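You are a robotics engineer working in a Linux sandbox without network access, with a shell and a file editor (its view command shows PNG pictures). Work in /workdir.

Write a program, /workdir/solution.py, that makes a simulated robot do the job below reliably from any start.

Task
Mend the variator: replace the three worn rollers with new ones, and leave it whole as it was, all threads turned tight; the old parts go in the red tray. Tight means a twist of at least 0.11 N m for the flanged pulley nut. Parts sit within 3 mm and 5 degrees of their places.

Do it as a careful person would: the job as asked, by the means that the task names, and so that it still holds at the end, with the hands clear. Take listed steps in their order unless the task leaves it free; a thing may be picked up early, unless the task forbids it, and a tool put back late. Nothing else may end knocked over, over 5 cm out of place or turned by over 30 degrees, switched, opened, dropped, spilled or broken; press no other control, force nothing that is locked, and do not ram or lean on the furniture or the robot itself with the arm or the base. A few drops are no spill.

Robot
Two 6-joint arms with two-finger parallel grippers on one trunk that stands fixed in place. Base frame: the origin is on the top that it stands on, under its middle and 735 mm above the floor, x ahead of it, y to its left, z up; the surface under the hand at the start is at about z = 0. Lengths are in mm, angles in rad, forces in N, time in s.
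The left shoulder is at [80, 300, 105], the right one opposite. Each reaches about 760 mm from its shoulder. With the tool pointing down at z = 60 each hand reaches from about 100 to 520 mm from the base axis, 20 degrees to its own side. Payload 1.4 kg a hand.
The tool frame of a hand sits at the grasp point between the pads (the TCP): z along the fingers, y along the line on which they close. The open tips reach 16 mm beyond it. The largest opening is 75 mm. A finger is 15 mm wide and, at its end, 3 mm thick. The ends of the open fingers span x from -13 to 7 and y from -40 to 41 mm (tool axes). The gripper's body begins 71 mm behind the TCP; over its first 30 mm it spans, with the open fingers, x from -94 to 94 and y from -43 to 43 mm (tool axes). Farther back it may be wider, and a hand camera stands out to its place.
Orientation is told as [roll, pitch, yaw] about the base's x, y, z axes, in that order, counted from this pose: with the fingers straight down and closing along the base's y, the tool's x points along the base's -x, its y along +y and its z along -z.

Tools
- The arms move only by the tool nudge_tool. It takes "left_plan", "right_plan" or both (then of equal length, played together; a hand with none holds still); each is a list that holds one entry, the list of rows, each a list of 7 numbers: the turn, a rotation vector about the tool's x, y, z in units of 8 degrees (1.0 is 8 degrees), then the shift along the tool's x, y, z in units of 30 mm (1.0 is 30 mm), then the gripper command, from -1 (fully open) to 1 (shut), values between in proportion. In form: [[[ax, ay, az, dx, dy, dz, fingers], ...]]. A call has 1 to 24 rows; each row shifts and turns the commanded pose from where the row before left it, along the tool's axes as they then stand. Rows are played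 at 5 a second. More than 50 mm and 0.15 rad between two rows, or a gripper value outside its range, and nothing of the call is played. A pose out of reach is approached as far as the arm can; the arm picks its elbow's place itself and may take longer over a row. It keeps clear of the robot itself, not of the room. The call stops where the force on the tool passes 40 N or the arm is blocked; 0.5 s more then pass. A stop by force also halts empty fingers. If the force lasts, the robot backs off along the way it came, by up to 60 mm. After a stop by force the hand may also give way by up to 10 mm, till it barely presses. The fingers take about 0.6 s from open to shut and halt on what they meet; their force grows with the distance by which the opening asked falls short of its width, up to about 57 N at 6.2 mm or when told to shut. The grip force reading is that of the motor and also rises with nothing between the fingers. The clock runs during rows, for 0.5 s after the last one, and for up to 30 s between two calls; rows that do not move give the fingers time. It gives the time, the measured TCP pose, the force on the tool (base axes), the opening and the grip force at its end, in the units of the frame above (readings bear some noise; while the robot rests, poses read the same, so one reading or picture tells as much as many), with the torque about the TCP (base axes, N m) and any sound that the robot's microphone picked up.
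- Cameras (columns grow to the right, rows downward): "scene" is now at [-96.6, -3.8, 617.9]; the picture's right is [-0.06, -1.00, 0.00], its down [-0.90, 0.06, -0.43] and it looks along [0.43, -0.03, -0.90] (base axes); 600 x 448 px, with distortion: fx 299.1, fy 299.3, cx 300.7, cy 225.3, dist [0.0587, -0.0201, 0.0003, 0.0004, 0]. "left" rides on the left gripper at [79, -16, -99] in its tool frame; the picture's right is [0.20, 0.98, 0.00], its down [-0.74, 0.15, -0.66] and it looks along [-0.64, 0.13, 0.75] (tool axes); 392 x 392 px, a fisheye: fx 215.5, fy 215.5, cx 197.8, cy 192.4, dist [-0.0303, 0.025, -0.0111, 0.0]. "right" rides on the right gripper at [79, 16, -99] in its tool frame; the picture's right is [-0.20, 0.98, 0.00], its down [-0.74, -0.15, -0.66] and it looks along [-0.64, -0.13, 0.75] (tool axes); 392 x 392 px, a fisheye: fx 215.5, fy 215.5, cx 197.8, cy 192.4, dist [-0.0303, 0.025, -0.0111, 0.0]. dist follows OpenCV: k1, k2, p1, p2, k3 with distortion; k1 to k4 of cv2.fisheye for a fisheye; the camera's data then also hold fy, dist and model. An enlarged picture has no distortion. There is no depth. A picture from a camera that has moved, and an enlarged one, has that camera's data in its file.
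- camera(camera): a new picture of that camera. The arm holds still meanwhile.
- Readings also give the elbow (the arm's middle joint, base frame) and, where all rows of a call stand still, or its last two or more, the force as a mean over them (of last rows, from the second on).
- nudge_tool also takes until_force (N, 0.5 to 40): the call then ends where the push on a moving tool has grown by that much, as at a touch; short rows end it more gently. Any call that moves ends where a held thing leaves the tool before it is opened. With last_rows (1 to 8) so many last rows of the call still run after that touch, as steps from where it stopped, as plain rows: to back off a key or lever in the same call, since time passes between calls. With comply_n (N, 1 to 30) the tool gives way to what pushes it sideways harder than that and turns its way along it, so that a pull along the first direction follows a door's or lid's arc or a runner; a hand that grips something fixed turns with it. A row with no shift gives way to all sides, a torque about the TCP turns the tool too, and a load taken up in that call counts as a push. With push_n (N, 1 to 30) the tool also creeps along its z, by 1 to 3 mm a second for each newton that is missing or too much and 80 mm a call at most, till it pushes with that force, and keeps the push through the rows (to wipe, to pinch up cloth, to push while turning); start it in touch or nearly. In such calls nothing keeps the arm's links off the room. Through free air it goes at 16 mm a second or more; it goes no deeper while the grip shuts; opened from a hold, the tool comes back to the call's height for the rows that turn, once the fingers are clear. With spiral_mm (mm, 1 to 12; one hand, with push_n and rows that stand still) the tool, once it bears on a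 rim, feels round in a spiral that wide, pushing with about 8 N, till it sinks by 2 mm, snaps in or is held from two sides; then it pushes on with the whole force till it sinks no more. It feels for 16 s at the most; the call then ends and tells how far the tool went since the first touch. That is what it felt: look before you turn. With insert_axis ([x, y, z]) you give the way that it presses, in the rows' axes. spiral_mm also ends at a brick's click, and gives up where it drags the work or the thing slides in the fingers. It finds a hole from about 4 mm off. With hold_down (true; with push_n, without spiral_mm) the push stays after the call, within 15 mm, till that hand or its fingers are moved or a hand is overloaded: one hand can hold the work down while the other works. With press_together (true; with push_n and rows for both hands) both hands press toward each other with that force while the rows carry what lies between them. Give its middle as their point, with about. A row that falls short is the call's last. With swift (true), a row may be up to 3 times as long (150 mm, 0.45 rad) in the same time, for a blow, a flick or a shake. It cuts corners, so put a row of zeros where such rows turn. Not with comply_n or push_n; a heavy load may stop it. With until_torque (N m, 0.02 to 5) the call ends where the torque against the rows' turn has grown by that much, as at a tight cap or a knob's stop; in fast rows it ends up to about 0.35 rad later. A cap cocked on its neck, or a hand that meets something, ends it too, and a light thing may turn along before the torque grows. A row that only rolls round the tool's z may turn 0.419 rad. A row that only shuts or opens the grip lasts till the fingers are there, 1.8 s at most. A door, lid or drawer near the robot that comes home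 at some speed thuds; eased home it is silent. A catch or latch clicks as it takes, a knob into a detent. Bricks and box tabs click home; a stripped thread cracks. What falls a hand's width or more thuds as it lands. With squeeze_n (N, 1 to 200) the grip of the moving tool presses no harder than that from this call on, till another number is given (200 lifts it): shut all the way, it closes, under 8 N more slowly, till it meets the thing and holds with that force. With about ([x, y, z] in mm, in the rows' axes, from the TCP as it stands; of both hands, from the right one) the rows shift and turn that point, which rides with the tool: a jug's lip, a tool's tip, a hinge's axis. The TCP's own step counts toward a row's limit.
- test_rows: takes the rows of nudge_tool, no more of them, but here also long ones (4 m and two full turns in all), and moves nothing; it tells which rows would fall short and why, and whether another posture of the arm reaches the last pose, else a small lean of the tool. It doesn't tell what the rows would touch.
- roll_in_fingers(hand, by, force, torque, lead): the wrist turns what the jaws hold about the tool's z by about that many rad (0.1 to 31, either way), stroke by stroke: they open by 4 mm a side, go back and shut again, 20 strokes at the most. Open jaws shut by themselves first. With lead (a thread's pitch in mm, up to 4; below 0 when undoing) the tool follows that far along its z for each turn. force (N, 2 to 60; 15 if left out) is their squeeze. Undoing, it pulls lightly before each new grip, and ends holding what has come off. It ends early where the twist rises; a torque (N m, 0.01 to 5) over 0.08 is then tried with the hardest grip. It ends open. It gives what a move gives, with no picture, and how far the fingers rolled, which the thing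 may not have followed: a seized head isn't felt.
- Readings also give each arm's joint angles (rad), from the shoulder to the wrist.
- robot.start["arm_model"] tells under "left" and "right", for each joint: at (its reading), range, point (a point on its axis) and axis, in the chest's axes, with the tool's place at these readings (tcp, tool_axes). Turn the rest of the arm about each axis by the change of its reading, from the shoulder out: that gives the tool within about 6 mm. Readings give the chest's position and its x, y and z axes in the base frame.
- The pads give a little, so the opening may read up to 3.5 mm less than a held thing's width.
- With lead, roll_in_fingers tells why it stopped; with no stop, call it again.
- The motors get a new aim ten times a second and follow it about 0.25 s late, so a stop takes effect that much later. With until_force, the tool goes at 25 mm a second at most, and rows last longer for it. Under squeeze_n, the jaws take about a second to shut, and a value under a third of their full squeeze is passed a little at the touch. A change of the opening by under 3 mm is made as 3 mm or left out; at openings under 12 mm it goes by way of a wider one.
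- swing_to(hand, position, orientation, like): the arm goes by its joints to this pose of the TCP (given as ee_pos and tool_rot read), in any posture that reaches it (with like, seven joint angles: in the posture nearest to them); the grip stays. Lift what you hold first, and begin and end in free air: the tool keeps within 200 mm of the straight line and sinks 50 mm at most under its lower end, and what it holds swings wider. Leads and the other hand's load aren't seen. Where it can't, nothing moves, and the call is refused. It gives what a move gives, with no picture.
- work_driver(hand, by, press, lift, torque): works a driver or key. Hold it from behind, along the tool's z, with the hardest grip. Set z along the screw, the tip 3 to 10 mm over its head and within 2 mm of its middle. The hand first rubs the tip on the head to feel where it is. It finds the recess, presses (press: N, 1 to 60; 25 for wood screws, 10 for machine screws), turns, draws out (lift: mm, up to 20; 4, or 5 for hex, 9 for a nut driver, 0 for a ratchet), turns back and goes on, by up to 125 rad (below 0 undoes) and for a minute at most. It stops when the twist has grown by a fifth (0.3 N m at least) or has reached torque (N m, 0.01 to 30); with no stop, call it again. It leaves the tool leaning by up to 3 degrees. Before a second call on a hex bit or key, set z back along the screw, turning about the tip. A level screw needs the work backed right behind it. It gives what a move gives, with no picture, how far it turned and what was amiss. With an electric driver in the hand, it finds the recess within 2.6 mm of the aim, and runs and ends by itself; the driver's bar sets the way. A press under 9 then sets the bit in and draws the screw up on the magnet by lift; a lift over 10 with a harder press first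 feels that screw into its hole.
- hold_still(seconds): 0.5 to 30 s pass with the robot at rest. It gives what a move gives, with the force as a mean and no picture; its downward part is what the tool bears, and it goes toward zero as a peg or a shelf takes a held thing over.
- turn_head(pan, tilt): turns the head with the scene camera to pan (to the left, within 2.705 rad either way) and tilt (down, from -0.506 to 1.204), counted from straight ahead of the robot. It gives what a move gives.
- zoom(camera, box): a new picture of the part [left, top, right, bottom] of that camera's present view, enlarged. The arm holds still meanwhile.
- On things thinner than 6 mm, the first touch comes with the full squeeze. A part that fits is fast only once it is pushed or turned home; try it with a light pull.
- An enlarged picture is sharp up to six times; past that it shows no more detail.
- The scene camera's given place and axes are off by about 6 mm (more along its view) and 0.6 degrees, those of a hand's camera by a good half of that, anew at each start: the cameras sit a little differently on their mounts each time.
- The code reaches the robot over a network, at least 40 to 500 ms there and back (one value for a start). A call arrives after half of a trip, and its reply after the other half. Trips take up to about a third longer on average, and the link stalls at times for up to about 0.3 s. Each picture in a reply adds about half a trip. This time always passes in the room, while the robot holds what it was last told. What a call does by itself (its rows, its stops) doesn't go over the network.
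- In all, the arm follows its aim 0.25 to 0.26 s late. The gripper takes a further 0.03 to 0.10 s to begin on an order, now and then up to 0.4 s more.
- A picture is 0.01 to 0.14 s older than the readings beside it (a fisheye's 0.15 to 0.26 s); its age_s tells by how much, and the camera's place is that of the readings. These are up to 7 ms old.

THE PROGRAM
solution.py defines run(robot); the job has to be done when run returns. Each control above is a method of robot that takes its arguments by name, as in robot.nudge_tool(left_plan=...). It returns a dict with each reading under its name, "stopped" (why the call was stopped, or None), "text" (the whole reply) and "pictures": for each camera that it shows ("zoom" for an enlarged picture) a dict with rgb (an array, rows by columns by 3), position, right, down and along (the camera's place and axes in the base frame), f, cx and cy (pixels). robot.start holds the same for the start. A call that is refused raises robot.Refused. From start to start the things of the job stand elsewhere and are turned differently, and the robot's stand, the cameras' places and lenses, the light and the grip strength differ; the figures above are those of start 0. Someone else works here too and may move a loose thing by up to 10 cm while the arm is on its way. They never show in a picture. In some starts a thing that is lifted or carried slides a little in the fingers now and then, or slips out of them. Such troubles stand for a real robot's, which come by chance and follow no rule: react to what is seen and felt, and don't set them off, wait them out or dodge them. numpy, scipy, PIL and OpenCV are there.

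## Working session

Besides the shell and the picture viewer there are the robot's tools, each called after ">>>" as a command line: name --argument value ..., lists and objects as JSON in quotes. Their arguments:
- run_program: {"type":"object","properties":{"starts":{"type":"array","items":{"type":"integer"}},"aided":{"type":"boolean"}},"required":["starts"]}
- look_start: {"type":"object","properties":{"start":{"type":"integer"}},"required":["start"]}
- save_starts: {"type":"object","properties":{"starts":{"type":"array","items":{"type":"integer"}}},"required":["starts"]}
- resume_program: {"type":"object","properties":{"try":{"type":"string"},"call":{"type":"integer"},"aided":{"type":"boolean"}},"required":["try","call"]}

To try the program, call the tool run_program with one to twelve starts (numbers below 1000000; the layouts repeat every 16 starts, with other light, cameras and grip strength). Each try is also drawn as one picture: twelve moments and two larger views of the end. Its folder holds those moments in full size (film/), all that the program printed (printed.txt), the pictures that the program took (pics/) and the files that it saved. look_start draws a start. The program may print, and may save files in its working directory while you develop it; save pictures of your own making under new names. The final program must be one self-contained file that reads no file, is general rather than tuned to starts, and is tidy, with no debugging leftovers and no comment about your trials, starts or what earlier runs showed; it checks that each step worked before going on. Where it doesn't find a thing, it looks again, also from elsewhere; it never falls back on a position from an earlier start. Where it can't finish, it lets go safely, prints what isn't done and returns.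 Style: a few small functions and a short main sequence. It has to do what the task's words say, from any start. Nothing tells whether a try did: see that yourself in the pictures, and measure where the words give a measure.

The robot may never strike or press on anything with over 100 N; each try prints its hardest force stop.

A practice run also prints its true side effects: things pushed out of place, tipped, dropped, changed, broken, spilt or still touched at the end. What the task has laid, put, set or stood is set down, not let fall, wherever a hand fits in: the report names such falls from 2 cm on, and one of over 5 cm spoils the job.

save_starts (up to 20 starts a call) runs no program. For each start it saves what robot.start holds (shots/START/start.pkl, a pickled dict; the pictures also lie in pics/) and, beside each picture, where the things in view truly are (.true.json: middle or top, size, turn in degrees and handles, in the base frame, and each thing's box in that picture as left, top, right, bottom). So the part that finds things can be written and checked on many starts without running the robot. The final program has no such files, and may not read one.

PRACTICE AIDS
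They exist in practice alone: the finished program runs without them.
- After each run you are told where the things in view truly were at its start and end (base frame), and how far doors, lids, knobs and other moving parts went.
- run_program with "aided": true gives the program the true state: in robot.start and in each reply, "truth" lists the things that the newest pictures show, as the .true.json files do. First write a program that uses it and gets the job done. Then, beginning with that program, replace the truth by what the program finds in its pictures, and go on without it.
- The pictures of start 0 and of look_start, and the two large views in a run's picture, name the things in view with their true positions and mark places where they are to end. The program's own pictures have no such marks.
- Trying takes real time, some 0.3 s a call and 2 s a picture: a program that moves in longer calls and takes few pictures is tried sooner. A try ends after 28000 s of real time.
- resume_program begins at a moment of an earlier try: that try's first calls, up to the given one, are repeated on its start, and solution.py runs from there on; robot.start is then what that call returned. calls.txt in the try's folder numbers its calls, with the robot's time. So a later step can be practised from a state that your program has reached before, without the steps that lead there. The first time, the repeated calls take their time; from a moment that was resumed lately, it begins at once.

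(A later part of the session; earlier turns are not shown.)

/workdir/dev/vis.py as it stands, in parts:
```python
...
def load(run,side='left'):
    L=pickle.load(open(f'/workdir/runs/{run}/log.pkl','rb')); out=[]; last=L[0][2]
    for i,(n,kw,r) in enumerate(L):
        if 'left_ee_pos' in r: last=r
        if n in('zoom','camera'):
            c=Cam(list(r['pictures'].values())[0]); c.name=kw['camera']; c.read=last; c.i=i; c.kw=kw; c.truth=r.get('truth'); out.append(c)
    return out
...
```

>>> run_program --starts '[118,119,120,121,122,123,124,125,126,127,128,129]'

```text
start 118: the program ran to its end; ended at 993 s after 492 calls; force stops 0; side effects: none; picture: runs/036_start118/film.png
truly, at the start (base frame, mm): finned sheave middle [275.0, -20.0, 33.0], turned -90.0 degrees; sliding sheave middle [275.0, -20.0, 67.0], turned -90.0 degrees; green roller middle [271.0, 204.0, 20.0], turned 161.0 degrees; green roller middle [149.0, -58.0, 10.0], turned 112.0 degrees; green roller middle [219.0, 204.0, 20.0], turned 92.0 degrees; dark ramp plate middle [274.0, -20.0, 89.0], turned -90.0 degrees; flanged pulley nut middle [275.0, -20.0, 108.0], turned -90.0 degrees; red tray top [269.0, -204.0, 4.0], turned -115.0 degrees; red plug boot middle [362.0, 310.0, 40.0], turned 0.0 degrees; new spark plug middle [360.0, 260.0, 39.0], turned -90.0 degrees; tall head nut middle [370.0, 360.0, 32.0], turned -90.0 degrees; tall head nut middle [325.0, 360.0, 32.0], turned -90.0 degrees; tall head nut middle [370.0, 410.0, 32.0], turned -90.0 degrees; thick head washer middle [285.0, 310.0, 27.0], turned -90.0 degrees; thick head washer middle [285.0, 260.0, 27.0], turned -90.0 degrees; wooden peg board middle [300.0, 335.0, 15.0], turned -90.0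 degrees
truly, at the end (base frame, mm): finned sheave middle [275.0, -20.0, 33.0], turned -90.0 degrees; sliding sheave middle [275.0, -20.0, 67.0], turned -89.0 degrees; green roller middle [248.0, -5.0, 70.0], turned 150.0 degrees; dark ramp plate middle [274.0, -20.0, 89.0], turned -89.0 degrees; flanged pulley nut middle [275.0, -20.0, 108.0], turned 53.0 degrees; worn roller middle [250.0, -179.0, 14.0], turned -147.0 degrees; worn roller middle [298.0, -202.0, 14.0], turned 23.0 degrees; worn roller middle [267.0, -206.0, 14.0], turned 26.0 degrees; red tray top [269.0, -204.0, 4.0], turned -115.0 degrees; red plug boot middle [362.0, 310.0, 40.0], turned 0.0 degrees; new spark plug middle [360.0, 260.0, 39.0], turned -90.0 degrees; tall head nut middle [370.0, 360.0, 32.0], turned -90.0 degrees; tall head nut middle [325.0, 360.0, 32.0], turned -90.0 degrees; tall head nut middle [370.0, 410.0, 32.0], turned -90.0 degrees; thick head washer middle [285.0, 310.0, 27.0], turned -90.0 degrees; thick head washer middle [285.0, 260.0, 27.0], turned -90.0 degrees
The variator is mended.

start 119: the program ran to its end; ended at 1054 s after 502 calls; force stops 0; side effects: none; picture: runs/036_start119/film.png
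truly, at the start (base frame, mm): finned sheave middle [225.0, 30.0, 33.0], turned -90.0 degrees; sliding sheave middle [225.0, 30.0, 67.0], turned -90.0 degrees; green roller middle [79.0, 164.0, 10.0], turned -53.0 degrees; green roller middle [103.0, 27.0, 10.0], turned 88.0 degrees; green roller middle [362.0, 171.0, 10.0], turned -12.0 degrees; dark ramp plate middle [224.0, 30.0, 89.0], turned -90.0 degrees; flanged pulley nut middle [225.0, 30.0, 108.0], turned -90.0 degrees; red tray top [301.0, -142.0, 4.0], turned -107.0 degrees; new spark plug middle [310.0, 310.0, 39.0], turned -90.0 degrees; red plug boot middle [312.0, 360.0, 40.0], turned 0.0 degrees; tall head nut middle [320.0, 410.0, 32.0], turned -90.0 degrees; thick head washer middle [235.0, 310.0, 27.0], turned -90.0 degrees; tall head nut middle [275.0, 410.0, 32.0], turned -90.0 degrees; thick head washer middle [235.0, 360.0, 27.0], turned -90.0 degrees; tall head nut middle [320.0, 460.0, 32.0], turned -90.0 degrees; wooden peg board middle [250.0, 385.0, 15.0], turned -90.0 degrees
truly, at the end (base frame, mm): finned sheave middle [225.0, 30.0, 33.0], turned -90.0 degrees; sliding sheave middle [225.0, 30.0, 67.0], turned -90.0 degrees; green roller middle [251.0, 45.0, 70.0], turned 30.0 degrees; dark ramp plate middle [225.0, 30.0, 89.0], turned -90.0 degrees; flanged pulley nut middle [225.0, 30.0, 108.0], turned 59.0 degrees; worn roller middle [280.0, -119.0, 14.0], turned -141.0 degrees; worn roller middle [289.0, -148.0, 14.0], turned 34.0 degrees; worn roller middle [326.0, -137.0, 14.0], turned 31.0 degrees; red tray top [301.0, -142.0, 4.0], turned -107.0 degrees; new spark plug middle [310.0, 310.0, 39.0], turned -90.0 degrees; red plug boot middle [312.0, 360.0, 40.0], turned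 0.0 degrees; tall head nut middle [320.0, 410.0, 32.0], turned -90.0 degrees; tall head nut middle [275.0, 410.0, 32.0], turned -90.0 degrees; thick head washer middle [235.0, 310.0, 27.0], turned -90.0 degrees; tall head nut middle [320.0, 460.0, 32.0], turned -90.0 degrees; thick head washer middle [235.0, 360.0, 27.0], turned -90.0 degrees
The variator is mended.

start 120: the program ran to its end; ended at 986 s after 481 calls; force stops 0; side effects: none; picture: runs/036_start120/film.png
truly, at the start (base frame, mm): finned sheave middle [275.0, -120.0, 33.0], turned -90.0 degrees; sliding sheave middle [275.0, -120.0, 67.0], turned -90.0 degrees; green roller middle [141.0, -72.0, 10.0], turned 62.0 degrees; green roller middle [114.0, 107.0, 10.0], turned 85.0 degrees; green roller middle [380.0, 7.0, 10.0], turned -154.0 degrees; dark ramp plate middle [274.0, -120.0, 89.0], turned -90.0 degrees; flanged pulley nut middle [275.0, -120.0, 108.0], turned -90.0 degrees; worn roller middle [275.0, -149.0, 70.0], turned -90.0 degrees; red tray top [302.0, -310.0, 4.0], turned -116.0 degrees; tall head nut middle [370.0, 310.0, 32.0], turned -90.0 degrees; tall head nut middle [370.0, 260.0, 32.0], turned -90.0 degrees; tall head nut middle [325.0, 310.0, 32.0], turned -90.0 degrees; tall head nut middle [325.0, 260.0, 32.0], turned -90.0 degrees; red plug boot middle [362.0, 210.0, 40.0], turned 0.0 degrees; thick head washer middle [285.0, 310.0, 27.0], turned -90.0 degrees; thick head washer middle [285.0, 260.0, 27.0], turned -90.0 degrees
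truly, at the end (base frame, mm): finned sheave middle [275.0, -120.0, 33.0], turned -90.0 degrees; sliding sheave middle [275.0, -120.0, 67.0], turned -90.0 degrees; green roller middle [274.0, -149.0, 70.0], turned 90.0 degrees; green roller middle [300.0, -106.0, 70.0], turned -149.0 degrees; dark ramp plate middle [275.0, -120.0, 89.0], turned -90.0 degrees; flanged pulley nut middle [275.0, -120.0, 108.0], turned -139.0 degrees; worn roller middle [328.0, -309.0, 14.0], turned -3.0 degrees; worn roller middle [315.0, -339.0, 14.0], turned -8.0 degrees; worn roller middle [296.0, -305.0, 14.0], turned -1.0 degrees; red tray top [302.0, -310.0, 4.0], turned -116.0 degrees; tall head nut middle [370.0, 310.0, 32.0], turned -90.0 degrees; tall head nut middle [370.0, 260.0, 32.0], turned -90.0 degrees; tall head nut middle [325.0, 310.0, 32.0], turned -90.0 degrees; tall head nut middle [325.0, 260.0, 32.0], turned -90.0 degrees; red plug boot middle [362.0, 210.0, 40.0], turned 0.0 degrees; thick head washer middle [285.0, 310.0, 27.0], turned -90.0 degrees
The variator is mended.

start 121: the program ran to its end; ended at 1311 s after 582 calls; force stops 0; side effects: none; picture: runs/036_start121/film.png
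truly, at the start (base frame, mm): finned sheave middle [225.0, 30.0, 33.0], turned -90.0 degrees; sliding sheave middle [225.0, 30.0, 67.0], turned -90.0 degrees; green roller middle [320.0, 115.0, 10.0], turned 18.0 degrees; green roller middle [253.0, 269.0, 8.0], turned 23.0 degrees; green roller middle [75.0, 16.0, 10.0], turned -168.0 degrees; dark ramp plate middle [224.0, 30.0, 89.0], turned -90.0 degrees; flanged pulley nut middle [225.0, 30.0, 108.0], turned -90.0 degrees; red tray top [281.0, -165.0, 4.0], turned -117.0 degrees; new spark plug middle [310.0, 310.0, 39.0], turned -90.0 degrees; red plug boot middle [312.0, 360.0, 40.0], turned 0.0 degrees; tall head nut middle [320.0, 410.0, 32.0], turned -90.0 degrees; thick head washer middle [235.0, 310.0, 27.0], turned -90.0 degrees; tall head nut middle [275.0, 410.0, 32.0], turned -90.0 degrees; thick head washer middle [235.0, 360.0, 27.0], turned -90.0 degrees; tall head nut middle [320.0, 460.0, 32.0], turned -90.0 degrees; wooden peg board middle [250.0, 385.0, 15.0], turned -90.0 degrees
truly, at the end (base frame, mm): finned sheave middle [225.0, 30.0, 33.0], turned -90.0 degrees; sliding sheave middle [225.0, 30.0, 67.0], turned -91.0 degrees; green roller middle [225.0, 0.0, 70.0], turned -91.0 degrees; green roller middle [252.0, 44.0, 70.0], turned -151.0 degrees; dark ramp plate middle [224.0, 30.0, 89.0], turned -91.0 degrees; flanged pulley nut middle [225.0, 30.0, 108.0], turned 59.0 degrees; worn roller middle [307.0, -165.0, 14.0], turned -151.0 degrees; worn roller middle [275.0, -165.0, 14.0], turned 32.0 degrees; worn roller middle [297.0, -191.0, 14.0], turned 25.0 degrees; red tray top [281.0, -165.0, 4.0], turned -117.0 degrees; new spark plug middle [310.0, 310.0, 39.0], turned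 -90.0 degrees; red plug boot middle [312.0, 360.0, 40.0], turned 0.0 degrees; tall head nut middle [320.0, 410.0, 32.0], turned -90.0 degrees; tall head nut middle [275.0, 410.0, 32.0], turned -90.0 degrees; thick head washer middle [235.0, 310.0, 27.0], turned -90.0 degrees; tall head nut middle [320.0, 460.0, 32.0], turned -90.0 degrees
A try failed: the right fingers shut to 22.8 mm, not 19.0.
The variator is mended.

start 122: the program ran to its end; ended at 985 s after 493 calls; force stops 0; side effects: none; picture: runs/036_start122/film.png
truly, at the start (base frame, mm): finned sheave middle [275.0, 30.0, 33.0], turned -90.0 degrees; sliding sheave middle [275.0, 30.0, 67.0], turned -90.0 degrees; green roller middle [158.0, 59.0, 10.0], turned 0.0 degrees; green roller middle [145.0, -33.0, 10.0], turned -20.0 degrees; green roller middle [151.0, 107.0, 10.0], turned 2.0 degrees; dark ramp plate middle [274.0, 30.0, 89.0], turned -90.0 degrees; flanged pulley nut middle [275.0, 30.0, 108.0], turned -90.0 degrees; red tray top [245.0, -122.0, 4.0], turned -97.0 degrees; new spark plug middle [360.0, 310.0, 39.0], turned -90.0 degrees; red plug boot middle [362.0, 360.0, 40.0], turned 0.0 degrees; thick head washer middle [285.0, 310.0, 27.0], turned -90.0 degrees; tall head nut middle [370.0, 410.0, 32.0], turned -90.0 degrees; thick head washer middle [285.0, 360.0, 27.0], turned -90.0 degrees; tall head nut middle [325.0, 410.0, 32.0], turned -90.0 degrees; wooden peg board middle [300.0, 385.0, 15.0], turned -90.0 degrees; thick head washer middle [285.0, 410.0, 27.0], turned -90.0 degrees
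truly, at the end (base frame, mm): finned sheave middle [275.0, 30.0, 33.0], turned -90.0 degrees; sliding sheave middle [275.0, 30.0, 67.0], turned -90.0 degrees; dark ramp plate middle [275.0, 30.0, 89.0], turned -90.0 degrees; flanged pulley nut middle [275.0, 30.0, 108.0], turned 62.0 degrees; worn roller middle [270.0, -145.0, 14.0], turned 177.0 degrees; worn roller middle [238.0, -124.0, 14.0], turned 46.0 degrees; worn roller middle [274.0, -114.0, 14.0], turned 43.0 degrees; red tray top [245.0, -122.0, 4.0], turned -97.0 degrees; new spark plug middle [360.0, 310.0, 39.0], turned -90.0 degrees; red plug boot middle [362.0, 360.0, 40.0], turned 0.0 degrees; thick head washer middle [285.0, 310.0, 27.0], turned -90.0 degrees; tall head nut middle [370.0, 410.0, 32.0], turned -90.0 degrees; thick head washer middle [285.0, 360.0, 27.0], turned -90.0 degrees; tall head nut middle [325.0, 410.0, 32.0], turned -90.0 degrees; wooden peg board middle [300.0, 385.0, 15.0], turned -90.0 degrees; thick head washer middle [285.0, 410.0, 27.0], turned -90.0 degrees
The variator is mended.

start 123: the program ran to its end; ended at 1016 s after 485 calls; force stops 0; side effects: none; picture: runs/036_start123/film.png
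truly, at the start (base frame, mm): finned sheave middle [275.0, -20.0, 33.0], turned -90.0 degrees; sliding sheave middle [275.0, -20.0, 67.0], turned -90.0 degrees; green roller middle [146.0, -40.0, 10.0], turned 50.0 degrees; green roller middle [368.0, 55.0, 10.0], turned -156.0 degrees; green roller middle [93.0, 138.0, 10.0], turned -99.0 degrees; dark ramp plate middle [274.0, -20.0, 89.0], turned -90.0 degrees; flanged pulley nut middle [275.0, -20.0, 108.0], turned -90.0 degrees; red tray top [210.0, -217.0, 4.0], turned -108.0 degrees; red plug boot middle [362.0, 310.0, 40.0], turned 0.0 degrees; new spark plug middle [360.0, 260.0, 39.0], turned -90.0 degrees; tall head nut middle [370.0, 360.0, 32.0], turned -90.0 degrees; tall head nut middle [325.0, 360.0, 32.0], turned -90.0 degrees; thick head washer middle [285.0, 310.0, 27.0], turned -90.0 degrees; tall head nut middle [370.0, 410.0, 32.0], turned -90.0 degrees; thick head washer middle [285.0, 260.0, 27.0], turned -90.0 degrees; wooden peg board middle [300.0, 335.0, 15.0], turned -90.0 degrees
truly, at the end (base frame, mm): finned sheave middle [275.0, -20.0, 33.0], turned -90.0 degrees; sliding sheave middle [275.0, -20.0, 67.0], turned -90.0 degrees; green roller middle [275.0, -49.0, 70.0], turned 88.0 degrees; dark ramp plate middle [275.0, -20.0, 89.0], turned -90.0 degrees; flanged pulley nut middle [275.0, -20.0, 108.0], turned 53.0 degrees; worn roller middle [229.0, -246.0, 14.0], turned -122.0 degrees; worn roller middle [206.0, -217.0, 14.0], turned 110.0 degrees; worn roller middle [239.0, -213.0, 14.0], turned 26.0 degrees; red tray top [210.0, -217.0, 4.0], turned -108.0 degrees; red plug boot middle [362.0, 310.0, 40.0], turned 0.0 degrees; new spark plug middle [360.0, 260.0,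 39.0], turned -90.0 degrees; tall head nut middle [370.0, 360.0, 32.0], turned -90.0 degrees; tall head nut middle [325.0, 360.0, 32.0], turned -90.0 degrees; tall head nut middle [370.0, 410.0, 32.0], turned -90.0 degrees; thick head washer middle [285.0, 310.0, 27.0], turned -90.0 degrees; thick head washer middle [285.0, 260.0, 27.0], turned -90.0 degrees
The variator is mended.

start 124: the program ran to its end; ended at 971 s after 510 calls; force stops 0; side effects: none; picture: runs/036_start124/film.png
truly, at the start (base frame, mm): finned sheave middle [225.0, 30.0, 33.0], turned -90.0 degrees; sliding sheave middle [225.0, 30.0, 67.0], turned -90.0 degrees; green roller middle [160.0, 253.0, 8.0], turned -138.0 degrees; green roller middle [292.0, 194.0, 20.0], turned 86.0 degrees; green roller middle [72.0, 132.0, 10.0], turned -138.0 degrees; dark ramp plate middle [224.0, 30.0, 89.0], turned -90.0 degrees; flanged pulley nut middle [225.0, 30.0, 108.0], turned -90.0 degrees; red tray top [282.0, -141.0, 4.0], turned -91.0 degrees; new spark plug middle [310.0, 310.0, 39.0], turned -90.0 degrees; red plug boot middle [312.0, 360.0, 40.0], turned 0.0 degrees; tall head nut middle [320.0, 410.0, 32.0], turned -90.0 degrees; thick head washer middle [235.0, 310.0, 27.0], turned -90.0 degrees; tall head nut middle [275.0, 410.0, 32.0], turned -90.0 degrees; thick head washer middle [235.0, 360.0, 27.0], turned -90.0 degrees; tall head nut middle [320.0, 460.0, 32.0], turned -90.0 degrees; wooden peg board middle [250.0, 385.0, 15.0], turned -90.0 degrees
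truly, at the end (base frame, mm): finned sheave middle [225.0, 30.0, 33.0], turned -89.0 degrees; steel boss middle [225.0, 30.0, 65.0], turned -89.0 degrees; sliding sheave middle [225.0, 30.0, 67.0], turned -89.0 degrees; green roller middle [77.0, 262.0, 8.0], turned -138.0 degrees; green roller middle [251.0, 16.0, 70.0], turned -29.0 degrees; green roller middle [249.0, 44.0, 70.0], turned -148.0 degrees; green roller middle [224.0, 59.0, 70.0], turned 91.0 degrees; green roller middle [200.0, 44.0, 70.0], turned -29.0 degrees; green roller middle [200.0, 15.0, 70.0], turned -149.0 degrees; dark ramp plate middle [101.0, -100.0, 12.0], turned 167.0 degrees; flanged pulley nut middle [373.0, 258.0, 7.0], turned 22.0 degrees; worn roller middle [254.0, -128.0, 14.0], turned -138.0 degrees; worn roller middle [279.0, -143.0, 14.0], turned 35.0 degrees; worn roller middle [317.0, -154.0, 14.0], turned 29.0 degrees; red tray top [282.0, -141.0, 4.0], turned -91.0 degrees; new spark plug middle [310.0, 310.0, 39.0], turned -90.0 degrees
A try failed: the left camera does not show the new roller where it should be.
A try failed: the new roller is out of reach.
A try failed: the new roller is out of reach.
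A try failed: the new roller is out of reach.
A try failed: the new roller is out of reach.
A try failed: the new roller is out of reach.
A try failed: the new roller is out of reach.
Stopped: too many tries failed. Not done: put the new rollers in, put the ramp plate on, screw the nut tight.

start 125: the program ran to its end; ended at 1166 s after 503 calls; force stops 0; side effects: none; picture: runs/036_start125/film.png
truly, at the start (base frame, mm): finned sheave middle [275.0, 30.0, 33.0], turned -90.0 degrees; sliding sheave middle [275.0, 30.0, 67.0], turned -90.0 degrees; green roller middle [281.0, 158.0, 20.0], turned 106.0 degrees; green roller middle [405.0, 227.0, 10.0], turned -110.0 degrees; green roller middle [380.0, -47.0, 10.0], turned -133.0 degrees; dark ramp plate middle [274.0, 30.0, 89.0], turned -90.0 degrees; flanged pulley nut middle [275.0, 30.0, 108.0], turned -90.0 degrees; red tray top [297.0, -148.0, 4.0], turned -87.0 degrees; new spark plug middle [360.0, 310.0, 39.0], turned -90.0 degrees; red plug boot middle [362.0, 360.0, 40.0], turned 0.0 degrees; thick head washer middle [285.0, 310.0, 27.0], turned -90.0 degrees; tall head nut middle [370.0, 410.0, 32.0], turned -90.0 degrees; thick head washer middle [285.0, 360.0, 27.0], turned -90.0 degrees; tall head nut middle [325.0, 410.0, 32.0], turned -90.0 degrees; wooden peg board middle [300.0, 385.0, 15.0], turned -90.0 degrees; thick head washer middle [285.0, 410.0, 27.0], turned -90.0 degrees
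truly, at the end (base frame, mm): finned sheave middle [275.0, 30.0, 33.0], turned -90.0 degrees; sliding sheave middle [275.0, 30.0, 67.0], turned -90.0 degrees; green roller middle [275.0, 0.0, 70.0], turned 92.0 degrees; green roller middle [300.0, 44.0, 70.0], turned -150.0 degrees; dark ramp plate middle [275.0, 30.0, 89.0], turned -89.0 degrees; flanged pulley nut middle [275.0, 30.0, 108.0], turned 0.0 degrees; worn roller middle [323.0, -167.0, 14.0], turned 167.0 degrees; worn roller middle [289.0, -152.0, 14.0], turned 34.0 degrees; worn roller middle [319.0, -135.0, 14.0], turned 33.0 degrees; red tray top [297.0, -148.0, 4.0], turned -87.0 degrees; new spark plug middle [360.0, 310.0, 39.0], turned -90.0 degrees; red plug boot middle [362.0, 360.0, 40.0], turned 0.0 degrees; tall head nut middle [370.0, 410.0, 32.0], turned -90.0 degrees; thick head washer middle [285.0, 310.0, 27.0], turned -90.0 degrees; tall head nut middle [325.0, 410.0, 32.0], turned -90.0 degrees; thick head washer middle [285.0, 360.0, 27.0], turned -90.0 degrees
The variator is mended.

start 126: the program ran to its end; ended at 1004 s after 516 calls; force stops 0; side effects: none; picture: runs/036_start126/film.png
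truly, at the start (base frame, mm): finned sheave middle [225.0, -70.0, 33.0], turned -90.0 degrees; sliding sheave middle [225.0, -70.0, 67.0], turned -90.0 degrees; green roller middle [84.0, 17.0, 10.0], turned 18.0 degrees; green roller middle [362.0, -60.0, 10.0], turned 73.0 degrees; green roller middle [112.0, 100.0, 10.0], turned -42.0 degrees; dark ramp plate middle [224.0, -70.0, 89.0], turned -90.0 degrees; flanged pulley nut middle [225.0, -70.0, 108.0], turned -90.0 degrees; red tray top [272.0, -224.0, 4.0], turned -88.0 degrees; tall head nut middle [320.0, 310.0, 32.0], turned -90.0 degrees; red plug boot middle [312.0, 260.0, 40.0], turned 0.0 degrees; tall head nut middle [320.0, 360.0, 32.0], turned -90.0 degrees; new spark plug middle [310.0, 210.0, 39.0], turned -90.0 degrees; tall head nut middle [275.0, 310.0, 32.0], turned -90.0 degrees; tall head nut middle [275.0, 360.0, 32.0], turned -90.0 degrees; wooden peg board middle [250.0, 285.0, 15.0], turned -90.0 degrees; red tray middle [272.0, -224.0, 14.0], turned -88.0 degrees
truly, at the end (base frame, mm): finned sheave middle [225.0, -70.0, 33.0], turned -90.0 degrees; sliding sheave middle [225.0, -70.0, 67.0], turned -92.0 degrees; dark ramp plate middle [225.0, -71.0, 89.0], turned 27.0 degrees; flanged pulley nut middle [225.0, -70.0, 108.0], turned 54.0 degrees; worn roller middle [284.0, -206.0, 14.0], turned -158.0 degrees; worn roller middle [259.0, -226.0, 14.0], turned 20.0 degrees; worn roller middle [295.0, -234.0, 14.0], turned 15.0 degrees; red tray top [272.0, -224.0, 4.0], turned -88.0 degrees; tall head nut middle [320.0, 310.0, 32.0], turned -90.0 degrees; red plug boot middle [312.0, 260.0, 40.0], turned 0.0 degrees; tall head nut middle [320.0, 360.0, 32.0], turned -90.0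 degrees; new spark plug middle [310.0, 210.0, 39.0], turned -90.0 degrees; tall head nut middle [275.0, 310.0, 32.0], turned -90.0 degrees; tall head nut middle [275.0, 360.0, 32.0], turned -90.0 degrees; red tray middle [272.0, -224.0, 14.0], turned -88.0 degrees; wooden peg board middle [250.0, 285.0, 15.0], turned -90.0 degrees
The variator is mended.

start 127: the program ran to its end; ended at 970 s after 502 calls; force stops 0; side effects: none; picture: runs/036_start127/film.png
truly, at the start (base frame, mm): finned sheave middle [275.0, 30.0, 33.0], turned -90.0 degrees; sliding sheave middle [275.0, 30.0, 67.0], turned -90.0 degrees; green roller middle [414.0, 60.0, 10.0], turned 117.0 degrees; green roller middle [156.0, 48.0, 10.0], turned 31.0 degrees; green roller middle [65.0, 124.0, 10.0], turned 110.0 degrees; dark ramp plate middle [274.0, 30.0, 89.0], turned -90.0 degrees; flanged pulley nut middle [275.0, 30.0, 108.0], turned -90.0 degrees; red tray top [266.0, -150.0, 4.0], turned -118.0 degrees; new spark plug middle [360.0, 310.0, 39.0], turned -90.0 degrees; red plug boot middle [362.0, 360.0, 40.0], turned 0.0 degrees; thick head washer middle [285.0, 310.0, 27.0], turned -90.0 degrees; tall head nut middle [370.0, 410.0, 32.0], turned -90.0 degrees; thick head washer middle [285.0, 360.0, 27.0], turned -90.0 degrees; tall head nut middle [325.0, 410.0, 32.0], turned -90.0 degrees; wooden peg board middle [300.0, 385.0, 15.0], turned -90.0 degrees; thick head washer middle [285.0, 410.0, 27.0], turned -90.0 degrees
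truly, at the end (base frame, mm): finned sheave middle [275.0, 30.0, 33.0], turned -91.0 degrees; sliding sheave middle [275.0, 30.0, 67.0], turned -93.0 degrees; green roller middle [302.0, 43.0, 70.0], turned -151.0 degrees; dark ramp plate middle [274.0, 30.0, 89.0], turned -93.0 degrees; flanged pulley nut middle [275.0, 30.0, 108.0], turned 53.0 degrees; worn roller middle [296.0, -150.0, 14.0], turned -146.0 degrees; worn roller middle [258.0, -150.0, 14.0], turned 36.0 degrees; worn roller middle [278.0, -178.0, 14.0], turned 28.0 degrees; red tray top [266.0, -150.0, 4.0], turned -118.0 degrees; new spark plug middle [360.0, 310.0, 39.0], turned -90.0 degrees; red plug boot middle [362.0, 360.0, 40.0], turned 0.0 degrees; tall head nut middle [370.0, 410.0, 32.0], turned -90.0 degrees; thick head washer middle [285.0, 310.0, 27.0], turned -90.0 degrees; thick head washer middle [285.0, 360.0, 27.0], turned -90.0 degrees; tall head nut middle [325.0, 410.0, 32.0], turned -90.0 degrees; wooden peg board middle [300.0, 385.0, 15.0], turned -90.0 degrees
The variator is mended.

start 128: the program ran to its end; ended at 903 s after 389 calls; force stops 0; side effects: none; picture: runs/036_start128/film.png
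truly, at the start (base frame, mm): finned sheave middle [225.0, 30.0, 33.0], turned -90.0 degrees; sliding sheave middle [225.0, 30.0, 67.0], turned -90.0 degrees; green roller middle [348.0, 93.0, 10.0], turned -156.0 degrees; green roller middle [339.0, 137.0, 8.0], turned 68.0 degrees; green roller middle [65.0, 63.0, 10.0], turned 146.0 degrees; dark ramp plate middle [224.0, 30.0, 89.0], turned -90.0 degrees; flanged pulley nut middle [225.0, 30.0, 108.0], turned -90.0 degrees; red tray top [290.0, -164.0, 4.0], turned -83.0 degrees; new spark plug middle [310.0, 310.0, 39.0], turned -90.0 degrees; red plug boot middle [312.0, 360.0, 40.0], turned 0.0 degrees; tall head nut middle [320.0, 410.0, 32.0], turned -90.0 degrees; thick head washer middle [235.0, 310.0, 27.0], turned -90.0 degrees; tall head nut middle [275.0, 410.0, 32.0], turned -90.0 degrees; thick head washer middle [235.0, 360.0, 27.0], turned -90.0 degrees; tall head nut middle [320.0, 460.0, 32.0], turned -90.0 degrees; wooden peg board middle [250.0, 385.0, 15.0], turned -90.0 degrees
truly, at the end (base frame, mm): finned sheave middle [225.0, 30.0, 33.0], turned -90.0 degrees; steel boss middle [225.0, 30.0, 65.0], turned -90.0 degrees; sliding sheave middle [225.0, 30.0, 67.0], turned -89.0 degrees; green roller middle [225.0, 0.0, 70.0], turned 91.0 degrees; green roller middle [251.0, 16.0, 70.0], turned -29.0 degrees; green roller middle [199.0, 44.0, 70.0], turned 151.0 degrees; green roller middle [225.0, 60.0, 70.0], turned 91.0 degrees; green roller middle [43.0, -40.0, 10.0], turned -145.0 degrees; green roller middle [200.0, 15.0, 70.0], turned -149.0 degrees; dark ramp plate middle [99.0, 134.0, 12.0], turned -74.0 degrees; flanged pulley nut middle [375.0, 253.0, 7.0], turned 22.0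 degrees; worn roller middle [312.0, -178.0, 14.0], turned -155.0 degrees; worn roller middle [310.0, -149.0, 14.0], turned 32.0 degrees; worn roller middle [282.0, -164.0, 14.0], turned 31.0 degrees; red tray top [290.0, -164.0, 4.0], turned -83.0 degrees; new spark plug middle [310.0, 310.0, 39.0], turned -90.0 degrees
A try failed: the right camera does not show the new roller where it should be.
A try failed: the new roller is out of reach.
A try failed: the new roller is out of reach.
A try failed: the new roller is out of reach.
A try failed: the new roller is out of reach.
A try failed: the new roller is out of reach.
A try failed: the new roller is out of reach.
Stopped: too many tries failed. Not done: put the new rollers in, put the ramp plate on, screw the nut tight.

start 129: the program ran to its end; ended at 1106 s after 493 calls; force stops 0; side effects: none; picture: runs/036_start129/film.png
truly, at the start (base frame, mm): finned sheave middle [225.0, 30.0, 33.0], turned -90.0 degrees; sliding sheave middle [225.0, 30.0, 67.0], turned -90.0 degrees; green roller middle [152.0, 169.0, 20.0], turned 26.0 degrees; green roller middle [325.0, 66.0, 10.0], turned -89.0 degrees; green roller middle [107.0, 93.0, 10.0], turned 4.0 degrees; dark ramp plate middle [224.0, 30.0, 89.0], turned -90.0 degrees; flanged pulley nut middle [225.0, 30.0, 108.0], turned -90.0 degrees; red tray top [260.0, -143.0, 4.0], turned -87.0 degrees; new spark plug middle [310.0, 310.0, 39.0], turned -90.0 degrees; red plug boot middle [312.0, 360.0, 40.0], turned 0.0 degrees; tall head nut middle [320.0, 410.0, 32.0], turned -90.0 degrees; thick head washer middle [235.0, 310.0, 27.0], turned -90.0 degrees; tall head nut middle [275.0, 410.0, 32.0], turned -90.0 degrees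; thick head washer middle [235.0, 360.0, 27.0], turned -90.0 degrees; tall head nut middle [320.0, 460.0, 32.0], turned -90.0 degrees; wooden peg board middle [250.0, 385.0, 15.0], turned -90.0 degrees
truly, at the end (base frame, mm): finned sheave middle [225.0, 30.0, 33.0], turned -90.0 degrees; sliding sheave middle [225.0, 30.0, 67.0], turned -91.0 degrees; green roller middle [250.0, 44.0, 70.0], turned 30.0 degrees; dark ramp plate middle [224.0, 31.0, 89.0], turned -90.0 degrees; flanged pulley nut middle [225.0, 30.0, 108.0], turned 59.0 degrees; worn roller middle [235.0, -167.0, 14.0], turned -102.0 degrees; worn roller middle [266.0, -145.0, 14.0], turned 37.0 degrees; worn roller middle [237.0, -130.0, 14.0], turned 45.0 degrees; red tray top [260.0, -143.0, 4.0], turned -87.0 degrees; new spark plug middle [310.0, 310.0, 39.0], turned -90.0 degrees; red plug boot middle [312.0, 360.0, 40.0], turned 0.0 degrees; tall head nut middle [320.0, 410.0, 32.0], turned -90.0 degrees; tall head nut middle [275.0, 410.0, 32.0], turned -90.0 degrees; thick head washer middle [235.0, 310.0, 27.0], turned -90.0 degrees; tall head nut middle [320.0, 460.0, 32.0], turned -90.0 degrees; thick head washer middle [235.0, 360.0, 27.0], turned -90.0 degrees
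The variator is mended.
```

```bash
cd /workdir
ls runs/036_start124/pics | tail -30 | tr '\n' ' '; echo; ls runs/036_start128/pics | tail -30 | tr '\n' ' '; echo; grep -c test_rows runs/036_start124/calls.txt runs/036_start128/calls.txt; cat dev/mont.py | head -20
```

```text
532_zoom.json 532_zoom.png 533_zoom.json 533_zoom.png 535_zoom.json 535_zoom.png 537_zoom.json 537_zoom.png 538_zoom.json 538_zoom.png 540_zoom.json 540_zoom.png 544_zoom.json 544_zoom.png 546_zoom.json 546_zoom.png 548_zoom.json 548_zoom.png 551_zoom.json 551_zoom.png 553_zoom.json 553_zoom.png 555_zoom.json 555_zoom.png 557_zoom.json 557_zoom.png 559_zoom.json 559_zoom.png 560_zoom.json 560_zoom.png 
418_zoom.json 418_zoom.png 419_zoom.json 419_zoom.png 420_zoom.json 420_zoom.png 422_zoom.json 422_zoom.png 423_zoom.json 423_zoom.png 425_zoom.json 425_zoom.png 426_zoom.json 426_zoom.png 427_zoom.json 427_zoom.png 430_zoom.json 430_zoom.png 431_zoom.json 431_zoom.png 433_zoom.json 433_zoom.png 434_zoom.json 434_zoom.png 435_zoom.json 435_zoom.png 437_zoom.json 437_zoom.png 438_zoom.json 438_zoom.png 
runs/036_start124/calls.txt:10
runs/036_start128/calls.txt:26
import sys,glob
from PIL import Image,ImageDraw
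def mont(files,out,cols=4,sc=1.0):
    ims=[Image.open(f).convert('RGB') for f in files]
    ims=[i.resize((int(i.width*sc),int(i.height*sc)),Image.LANCZOS) for i in ims]
    w=max(i.width for i in ims);h=max(i.height for i in ims)
    W=Image.new('RGB',(w*min(cols,len(ims)),h*((len(ims)+cols-1)//cols)))
    for k,(i,f) in enumerate(zip(ims,files)):
        ImageDraw.Draw(i).text((2,2),f.split('/')[-1][:-4],fill=(255,255,0)); W.paste(i,((k%cols)*w,(k//cols)*h))
    W.save(out)
if __name__=='__main__':
    mont(sys.argv[3:],'/workdir/pics/a.png',int(sys.argv[1]),float(sys.argv[2]))
```

View /workdir/runs/036_start124/film.png

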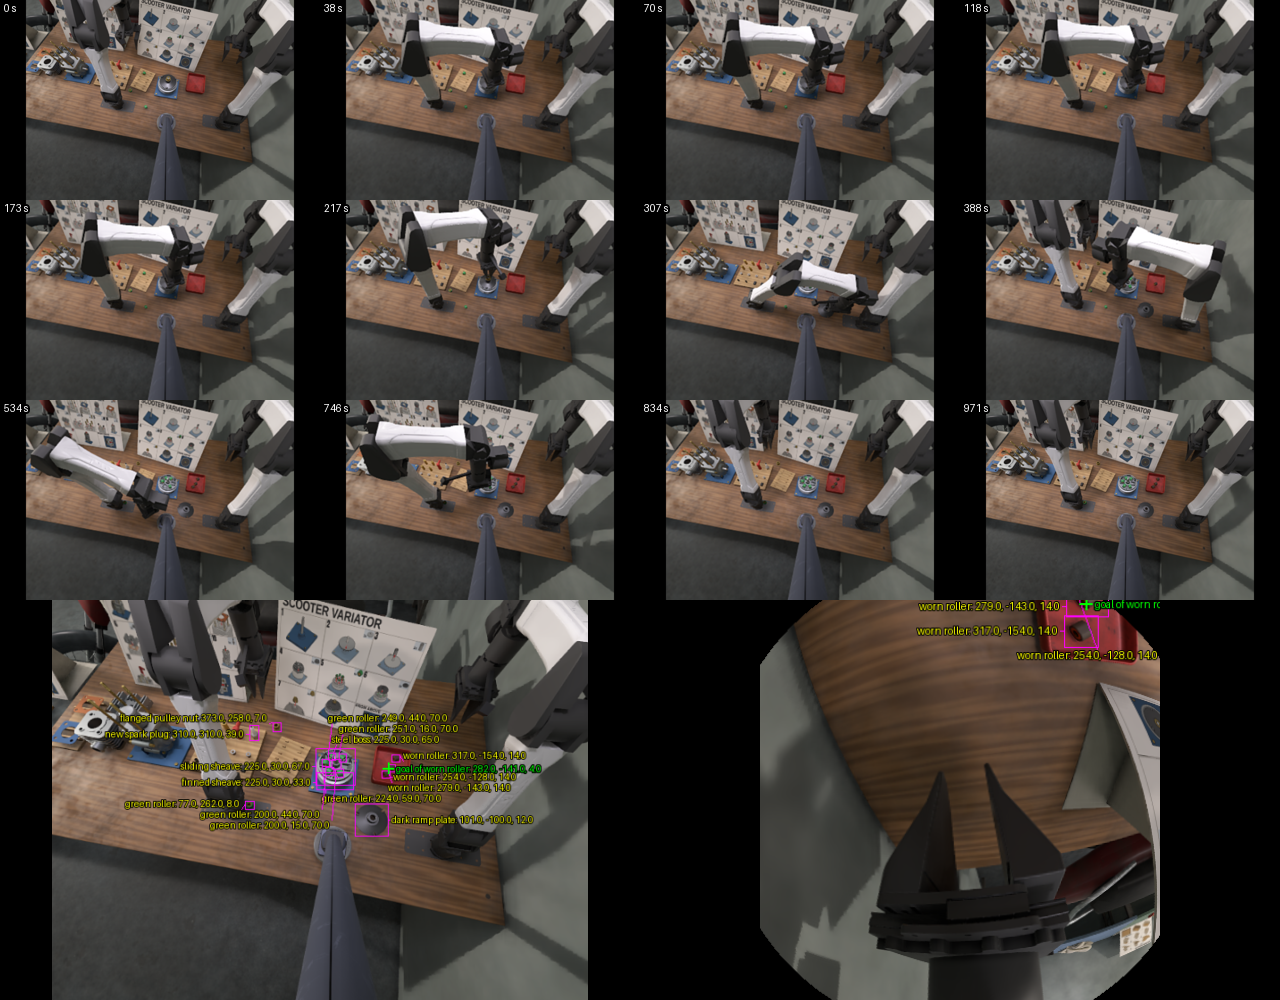

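```bash
cd /workdir && rm -f pics/a.png && tail -n 32 runs/036_start124/calls.txt | tr '\n' ';' | cut -c1-900; echo; python3 dev/mont.py 3 1.0 runs/036_start124/pics/{555,557,560}_zoom.png runs/036_start128/pics/{431,434,435}_zoom.png
```

```text
479 902.7 s zoom;480 903.3 s zoom;481 907.3 s nudge_tool;482 907.4 s zoom;483 907.5 s zoom;484 911.7 s nudge_tool;485 911.8 s zoom;486 915.8 s nudge_tool;487 915.9 s zoom;488 916.0 s zoom;489 919.2 s nudge_tool;490 919.3 s zoom;491 923.3 s nudge_tool;492 927.5 s nudge_tool;493 927.5 s zoom;494 931.3 s nudge_tool;495 931.3 s zoom;496 934.3 s nudge_tool;497 934.3 s zoom;498 937.5 s nudge_tool;499 940.5 s nudge_tool;500 940.6 s zoom;501 943.5 s nudge_tool;502 943.6 s zoom;503 947.4 s nudge_tool;504 947.4 s zoom;505 951.8 s nudge_tool;506 951.9 s zoom;507 955.9 s nudge_tool;508 955.9 s zoom;509 956.1 s zoom;510 971.1 s nudge_tool;
```

View /workdir/pics/a.png

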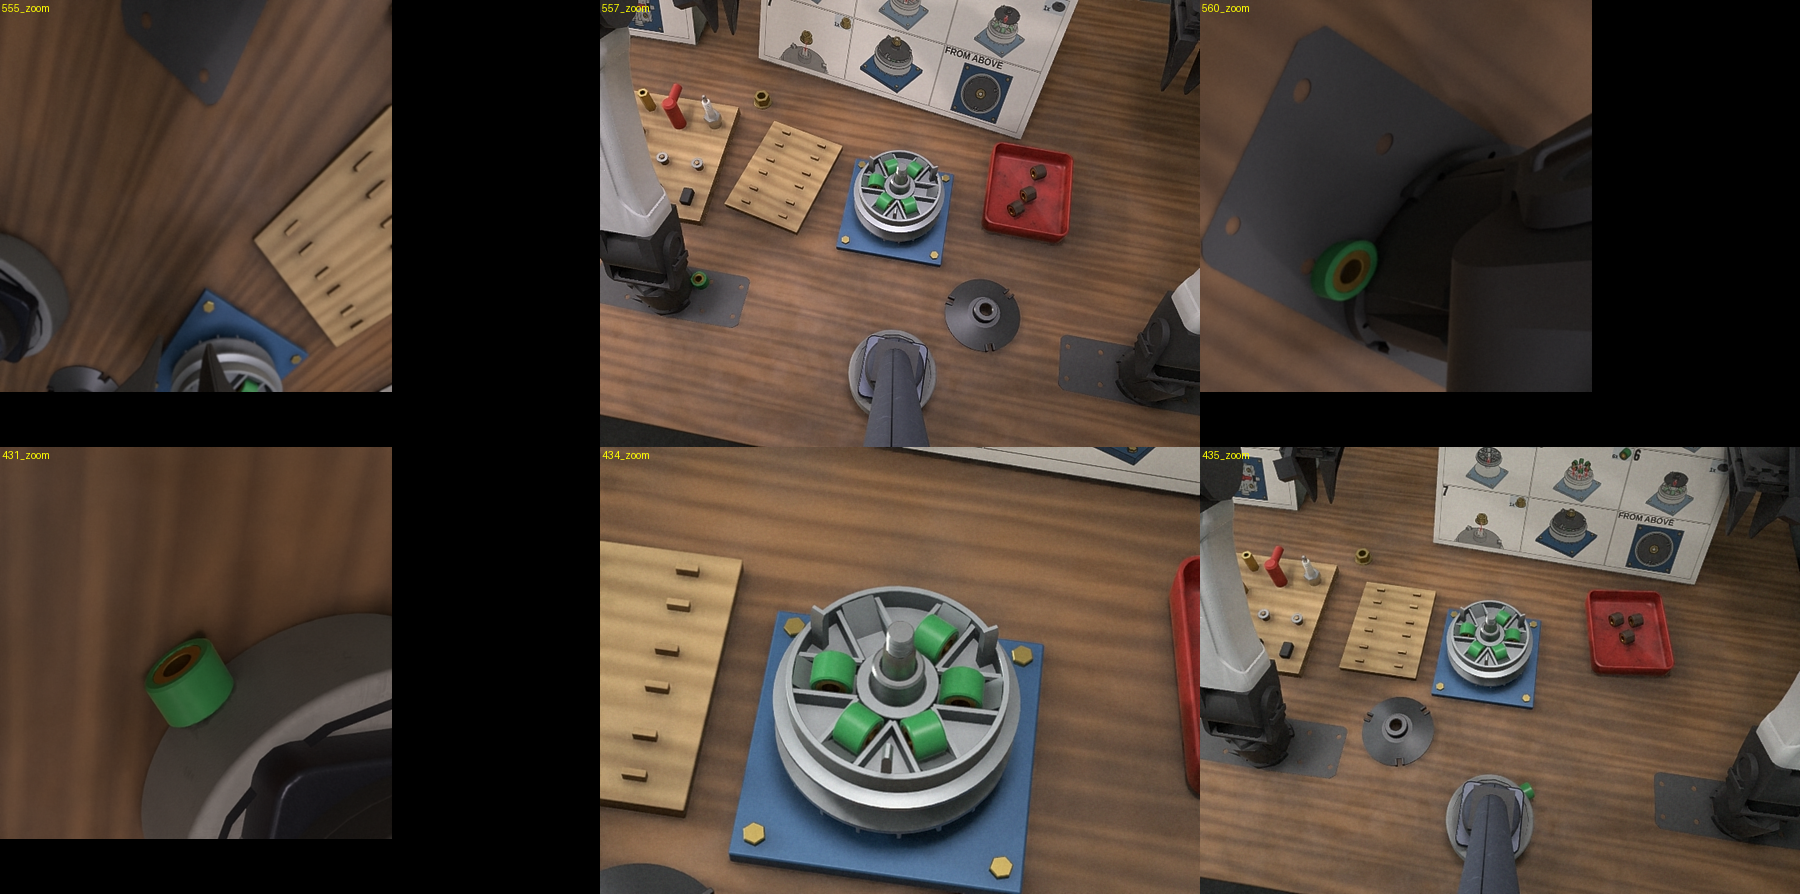

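```bash
cd /workdir && rm -f pics/a.png && python3 - <<'E'
import json,glob,os,numpy as np,cv2
from PIL import Image
for run in ('036_start128','036_start124'):
    print(run)
    for f in sorted(glob.glob(f'runs/{run}/pics/*_zoom.json'),key=lambda f:int(os.path.basename(f).split('_')[0])):
        j=json.load(open(f))
        c=j if 'position' in j else j.get('camera',j)
        pos=np.array(c['position'])
        im=np.array(Image.open(f[:-4]+'png').convert('RGB')).astype(float)
        r,g,b=im.transpose(2,0,1)
        m=((g-(r+b)/2)/((r+g+b)/3+8)>0.3).astype(np.uint8)
        n,l,st,ce=cv2.connectedComponentsWithStats(m)
        R=np.array([c['right'],c['down'],c['along']]).T
        out=[]
        for k in range(1,n):
            if st[k,4]<25: continue
            ray=R@np.r_[(ce[k]-[c['cx'],c['cy']])/c['f'],1]
            p=pos+ray*(12-pos[2])/ray[2]
            if p[0]<190 and (abs(p[1])<130 if '128' in run else p[1]>190): out.append(tuple(p[:2].round().astype(int).tolist()))
        if out: print(os.path.basename(f)[:3],'head' if pos[2]>500 else tuple(pos.round().astype(int).tolist()),out, end=' | ')
    print()
E
```

```text
036_start128
002 head [(61, 67)] | 004 head [(61, 66)] | 005 head [(61, 66)] | 140 head [(61, 66)] | 151 head [(61, 66)] | 159 (265, 100, 236) [(69, 40)] | 161 (265, 100, 218) [(66, 43)] | 165 (264, 100, 235) [(175, -42)] | 182 head [(61, 67)] | 185 (59, 182, 253) [(61, 55)] | 186 (59, 182, 253) [(61, 55)] | 189 head [(61, 66)] | 195 (266, -42, 252) [(160, 48)] | 202 (254, -5, 219) [(163, 34)] | 204 (256, -7, 206) [(161, 35), (54, 70)] | 221 head [(61, 66)] | 226 (208, -112, 197) [(178, 99)] | 229 (207, -106, 183) [(176, 103)] | 245 head [(61, 67)] | 269 head [(61, 67)] | 271 head [(61, 66)] | 273 head [(61, 67)] | 303 head [(61, 67)] | 335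 head [(61, 66)] | 337 head [(61, 67)] | 339 (97, 162, 252) [(60, 54)] | 340 (97, 162, 252) [(60, 54)] | 350 head [(43, -37), (35, -44)] | 352 head [(44, -37), (35, -44)] | 372 (195, 71, 217) [(189, 30)] | 374 (194, 73, 212) [(189, 29)] | 382 head [(43, -37), (36, -44)] | 384 head [(43, -37), (35, -44)] | 387 (126, -141, 254) [(23, -24)] | 388 (126, -141, 254) [(23, -25)] | 392 head [(44, -37), (35, -44)] | 394 head [(44, -37), (35, -44)] | 396 (124, -140, 252) [(22, -24)] | 397 (124, -140, 252) [(23, -25)] | 406 head [(44, -37), (35, -44)] | 408 head [(39, -40)] | 411 (123, -137, 254) [(23, -25)] | 412 (123, -137, 254) [(23, -25)] | 418 head [(39, -41)] | 420 head [(44, -37), (35, -44)] | 422 (128, -136, 254) [(23, -24)] | 423 (128, -136, 254) [(24, -25)] | 425 head [(39, -40)] | 427 head [(44, -37), (35, -44)] | 430 (123, -135, 254) [(23, -25)] | 431 (123, -135, 254) [(24, -26)] | 433 head [(39, -41)] | 435 head [(39, -40)] | 437 (126, -137, 251) [(23, -25)] | 438 (126, -137, 251) [(24, -25)] | 
036_start124
002 head [(159, 248)] | 004 head [(158, 248)] | 005 head [(158, 248)] | 145 head [(158, 248)] | 157 head [(158, 248)] | 188 head [(158, 248)] | 203 head [(158, 248)] | 225 head [(158, 248)] | 249 head [(158, 248)] | 253 (215, -109, 198) [(138, 283)] | 274 head [(158, 248)] | 276 head [(158, 248)] | 278 head [(159, 248)] | 280 (163, 243, 262) [(146, 268), (156, 255)] | 281 (163, 243, 262) [(152, 263)] | 285 (157, 275, 193) [(131, 267)] | 287 head [(76, 259)] | 289 head [(76, 259)] | 291 (156, 227, 258) [(82, 281)] | 321 head [(76, 259)] | 323 head [(76, 259)] | 325 (155, 228, 258) [(82, 281)] | 328 (97, 197, 260) [(91, 270)] | 355 head [(76, 259)] | 357 head [(76, 259)] | 359 (155, 229, 259) [(82, 281)] | 362 head [(76, 259)] | 364 (156, 227, 259) [(81, 281)] | 384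 head [(76, 259)] | 386 (110, 133, 260) [(76, 274)] | 387 (110, 133, 260) [(76, 272)] | 390 head [(76, 259)] | 392 head [(76, 259)] | 394 (155, 230, 258) [(81, 281)] | 397 head [(76, 259)] | 399 (156, 226, 258) [(82, 281)] | 419 head [(76, 259)] | 421 (110, 134, 260) [(76, 274)] | 422 (110, 134, 260) [(76, 272)] | 424 head [(76, 259)] | 426 head [(76, 259)] | 429 (156, 228, 260) [(81, 281)] | 432 head [(76, 259)] | 434 (155, 227, 258) [(81, 281)] | 454 head [(76, 259)] | 456 (109, 133, 259) [(76, 274)] | 457 (109, 133, 259) [(76, 272)] | 459 head [(76, 259)] | 461 head [(76, 259)] | 463 (155, 228, 259) [(82, 281)] | 466 head [(76, 259)] | 468 (158, 231, 259) [(81, 281)] | 488 head [(76, 259)] | 490 (110, 132, 259) [(76, 274)] | 491 (110, 132, 259) [(76, 273)] | 494 head [(76, 259)] | 496 head [(76, 259)] | 498 (155, 228, 259) [(81, 281)] | 501 head [(76, 259)] | 503 (155, 227, 259) [(81, 281)] | 523 head [(76, 259)] | 525 (108, 132, 259) [(76, 274)] | 526 (108, 132, 259) [(76, 273)] | 528 head [(76, 259)] | 530 head [(76, 259)] | 532 (155, 228, 261) [(82, 281)] | 535 head [(76, 259)] | 537 (156, 228, 259) [(81, 281)] | 557 head [(76, 259)] | 559 (110, 132, 260) [(76, 274)] | 560 (110, 132, 260) [(76, 272)] | 
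```

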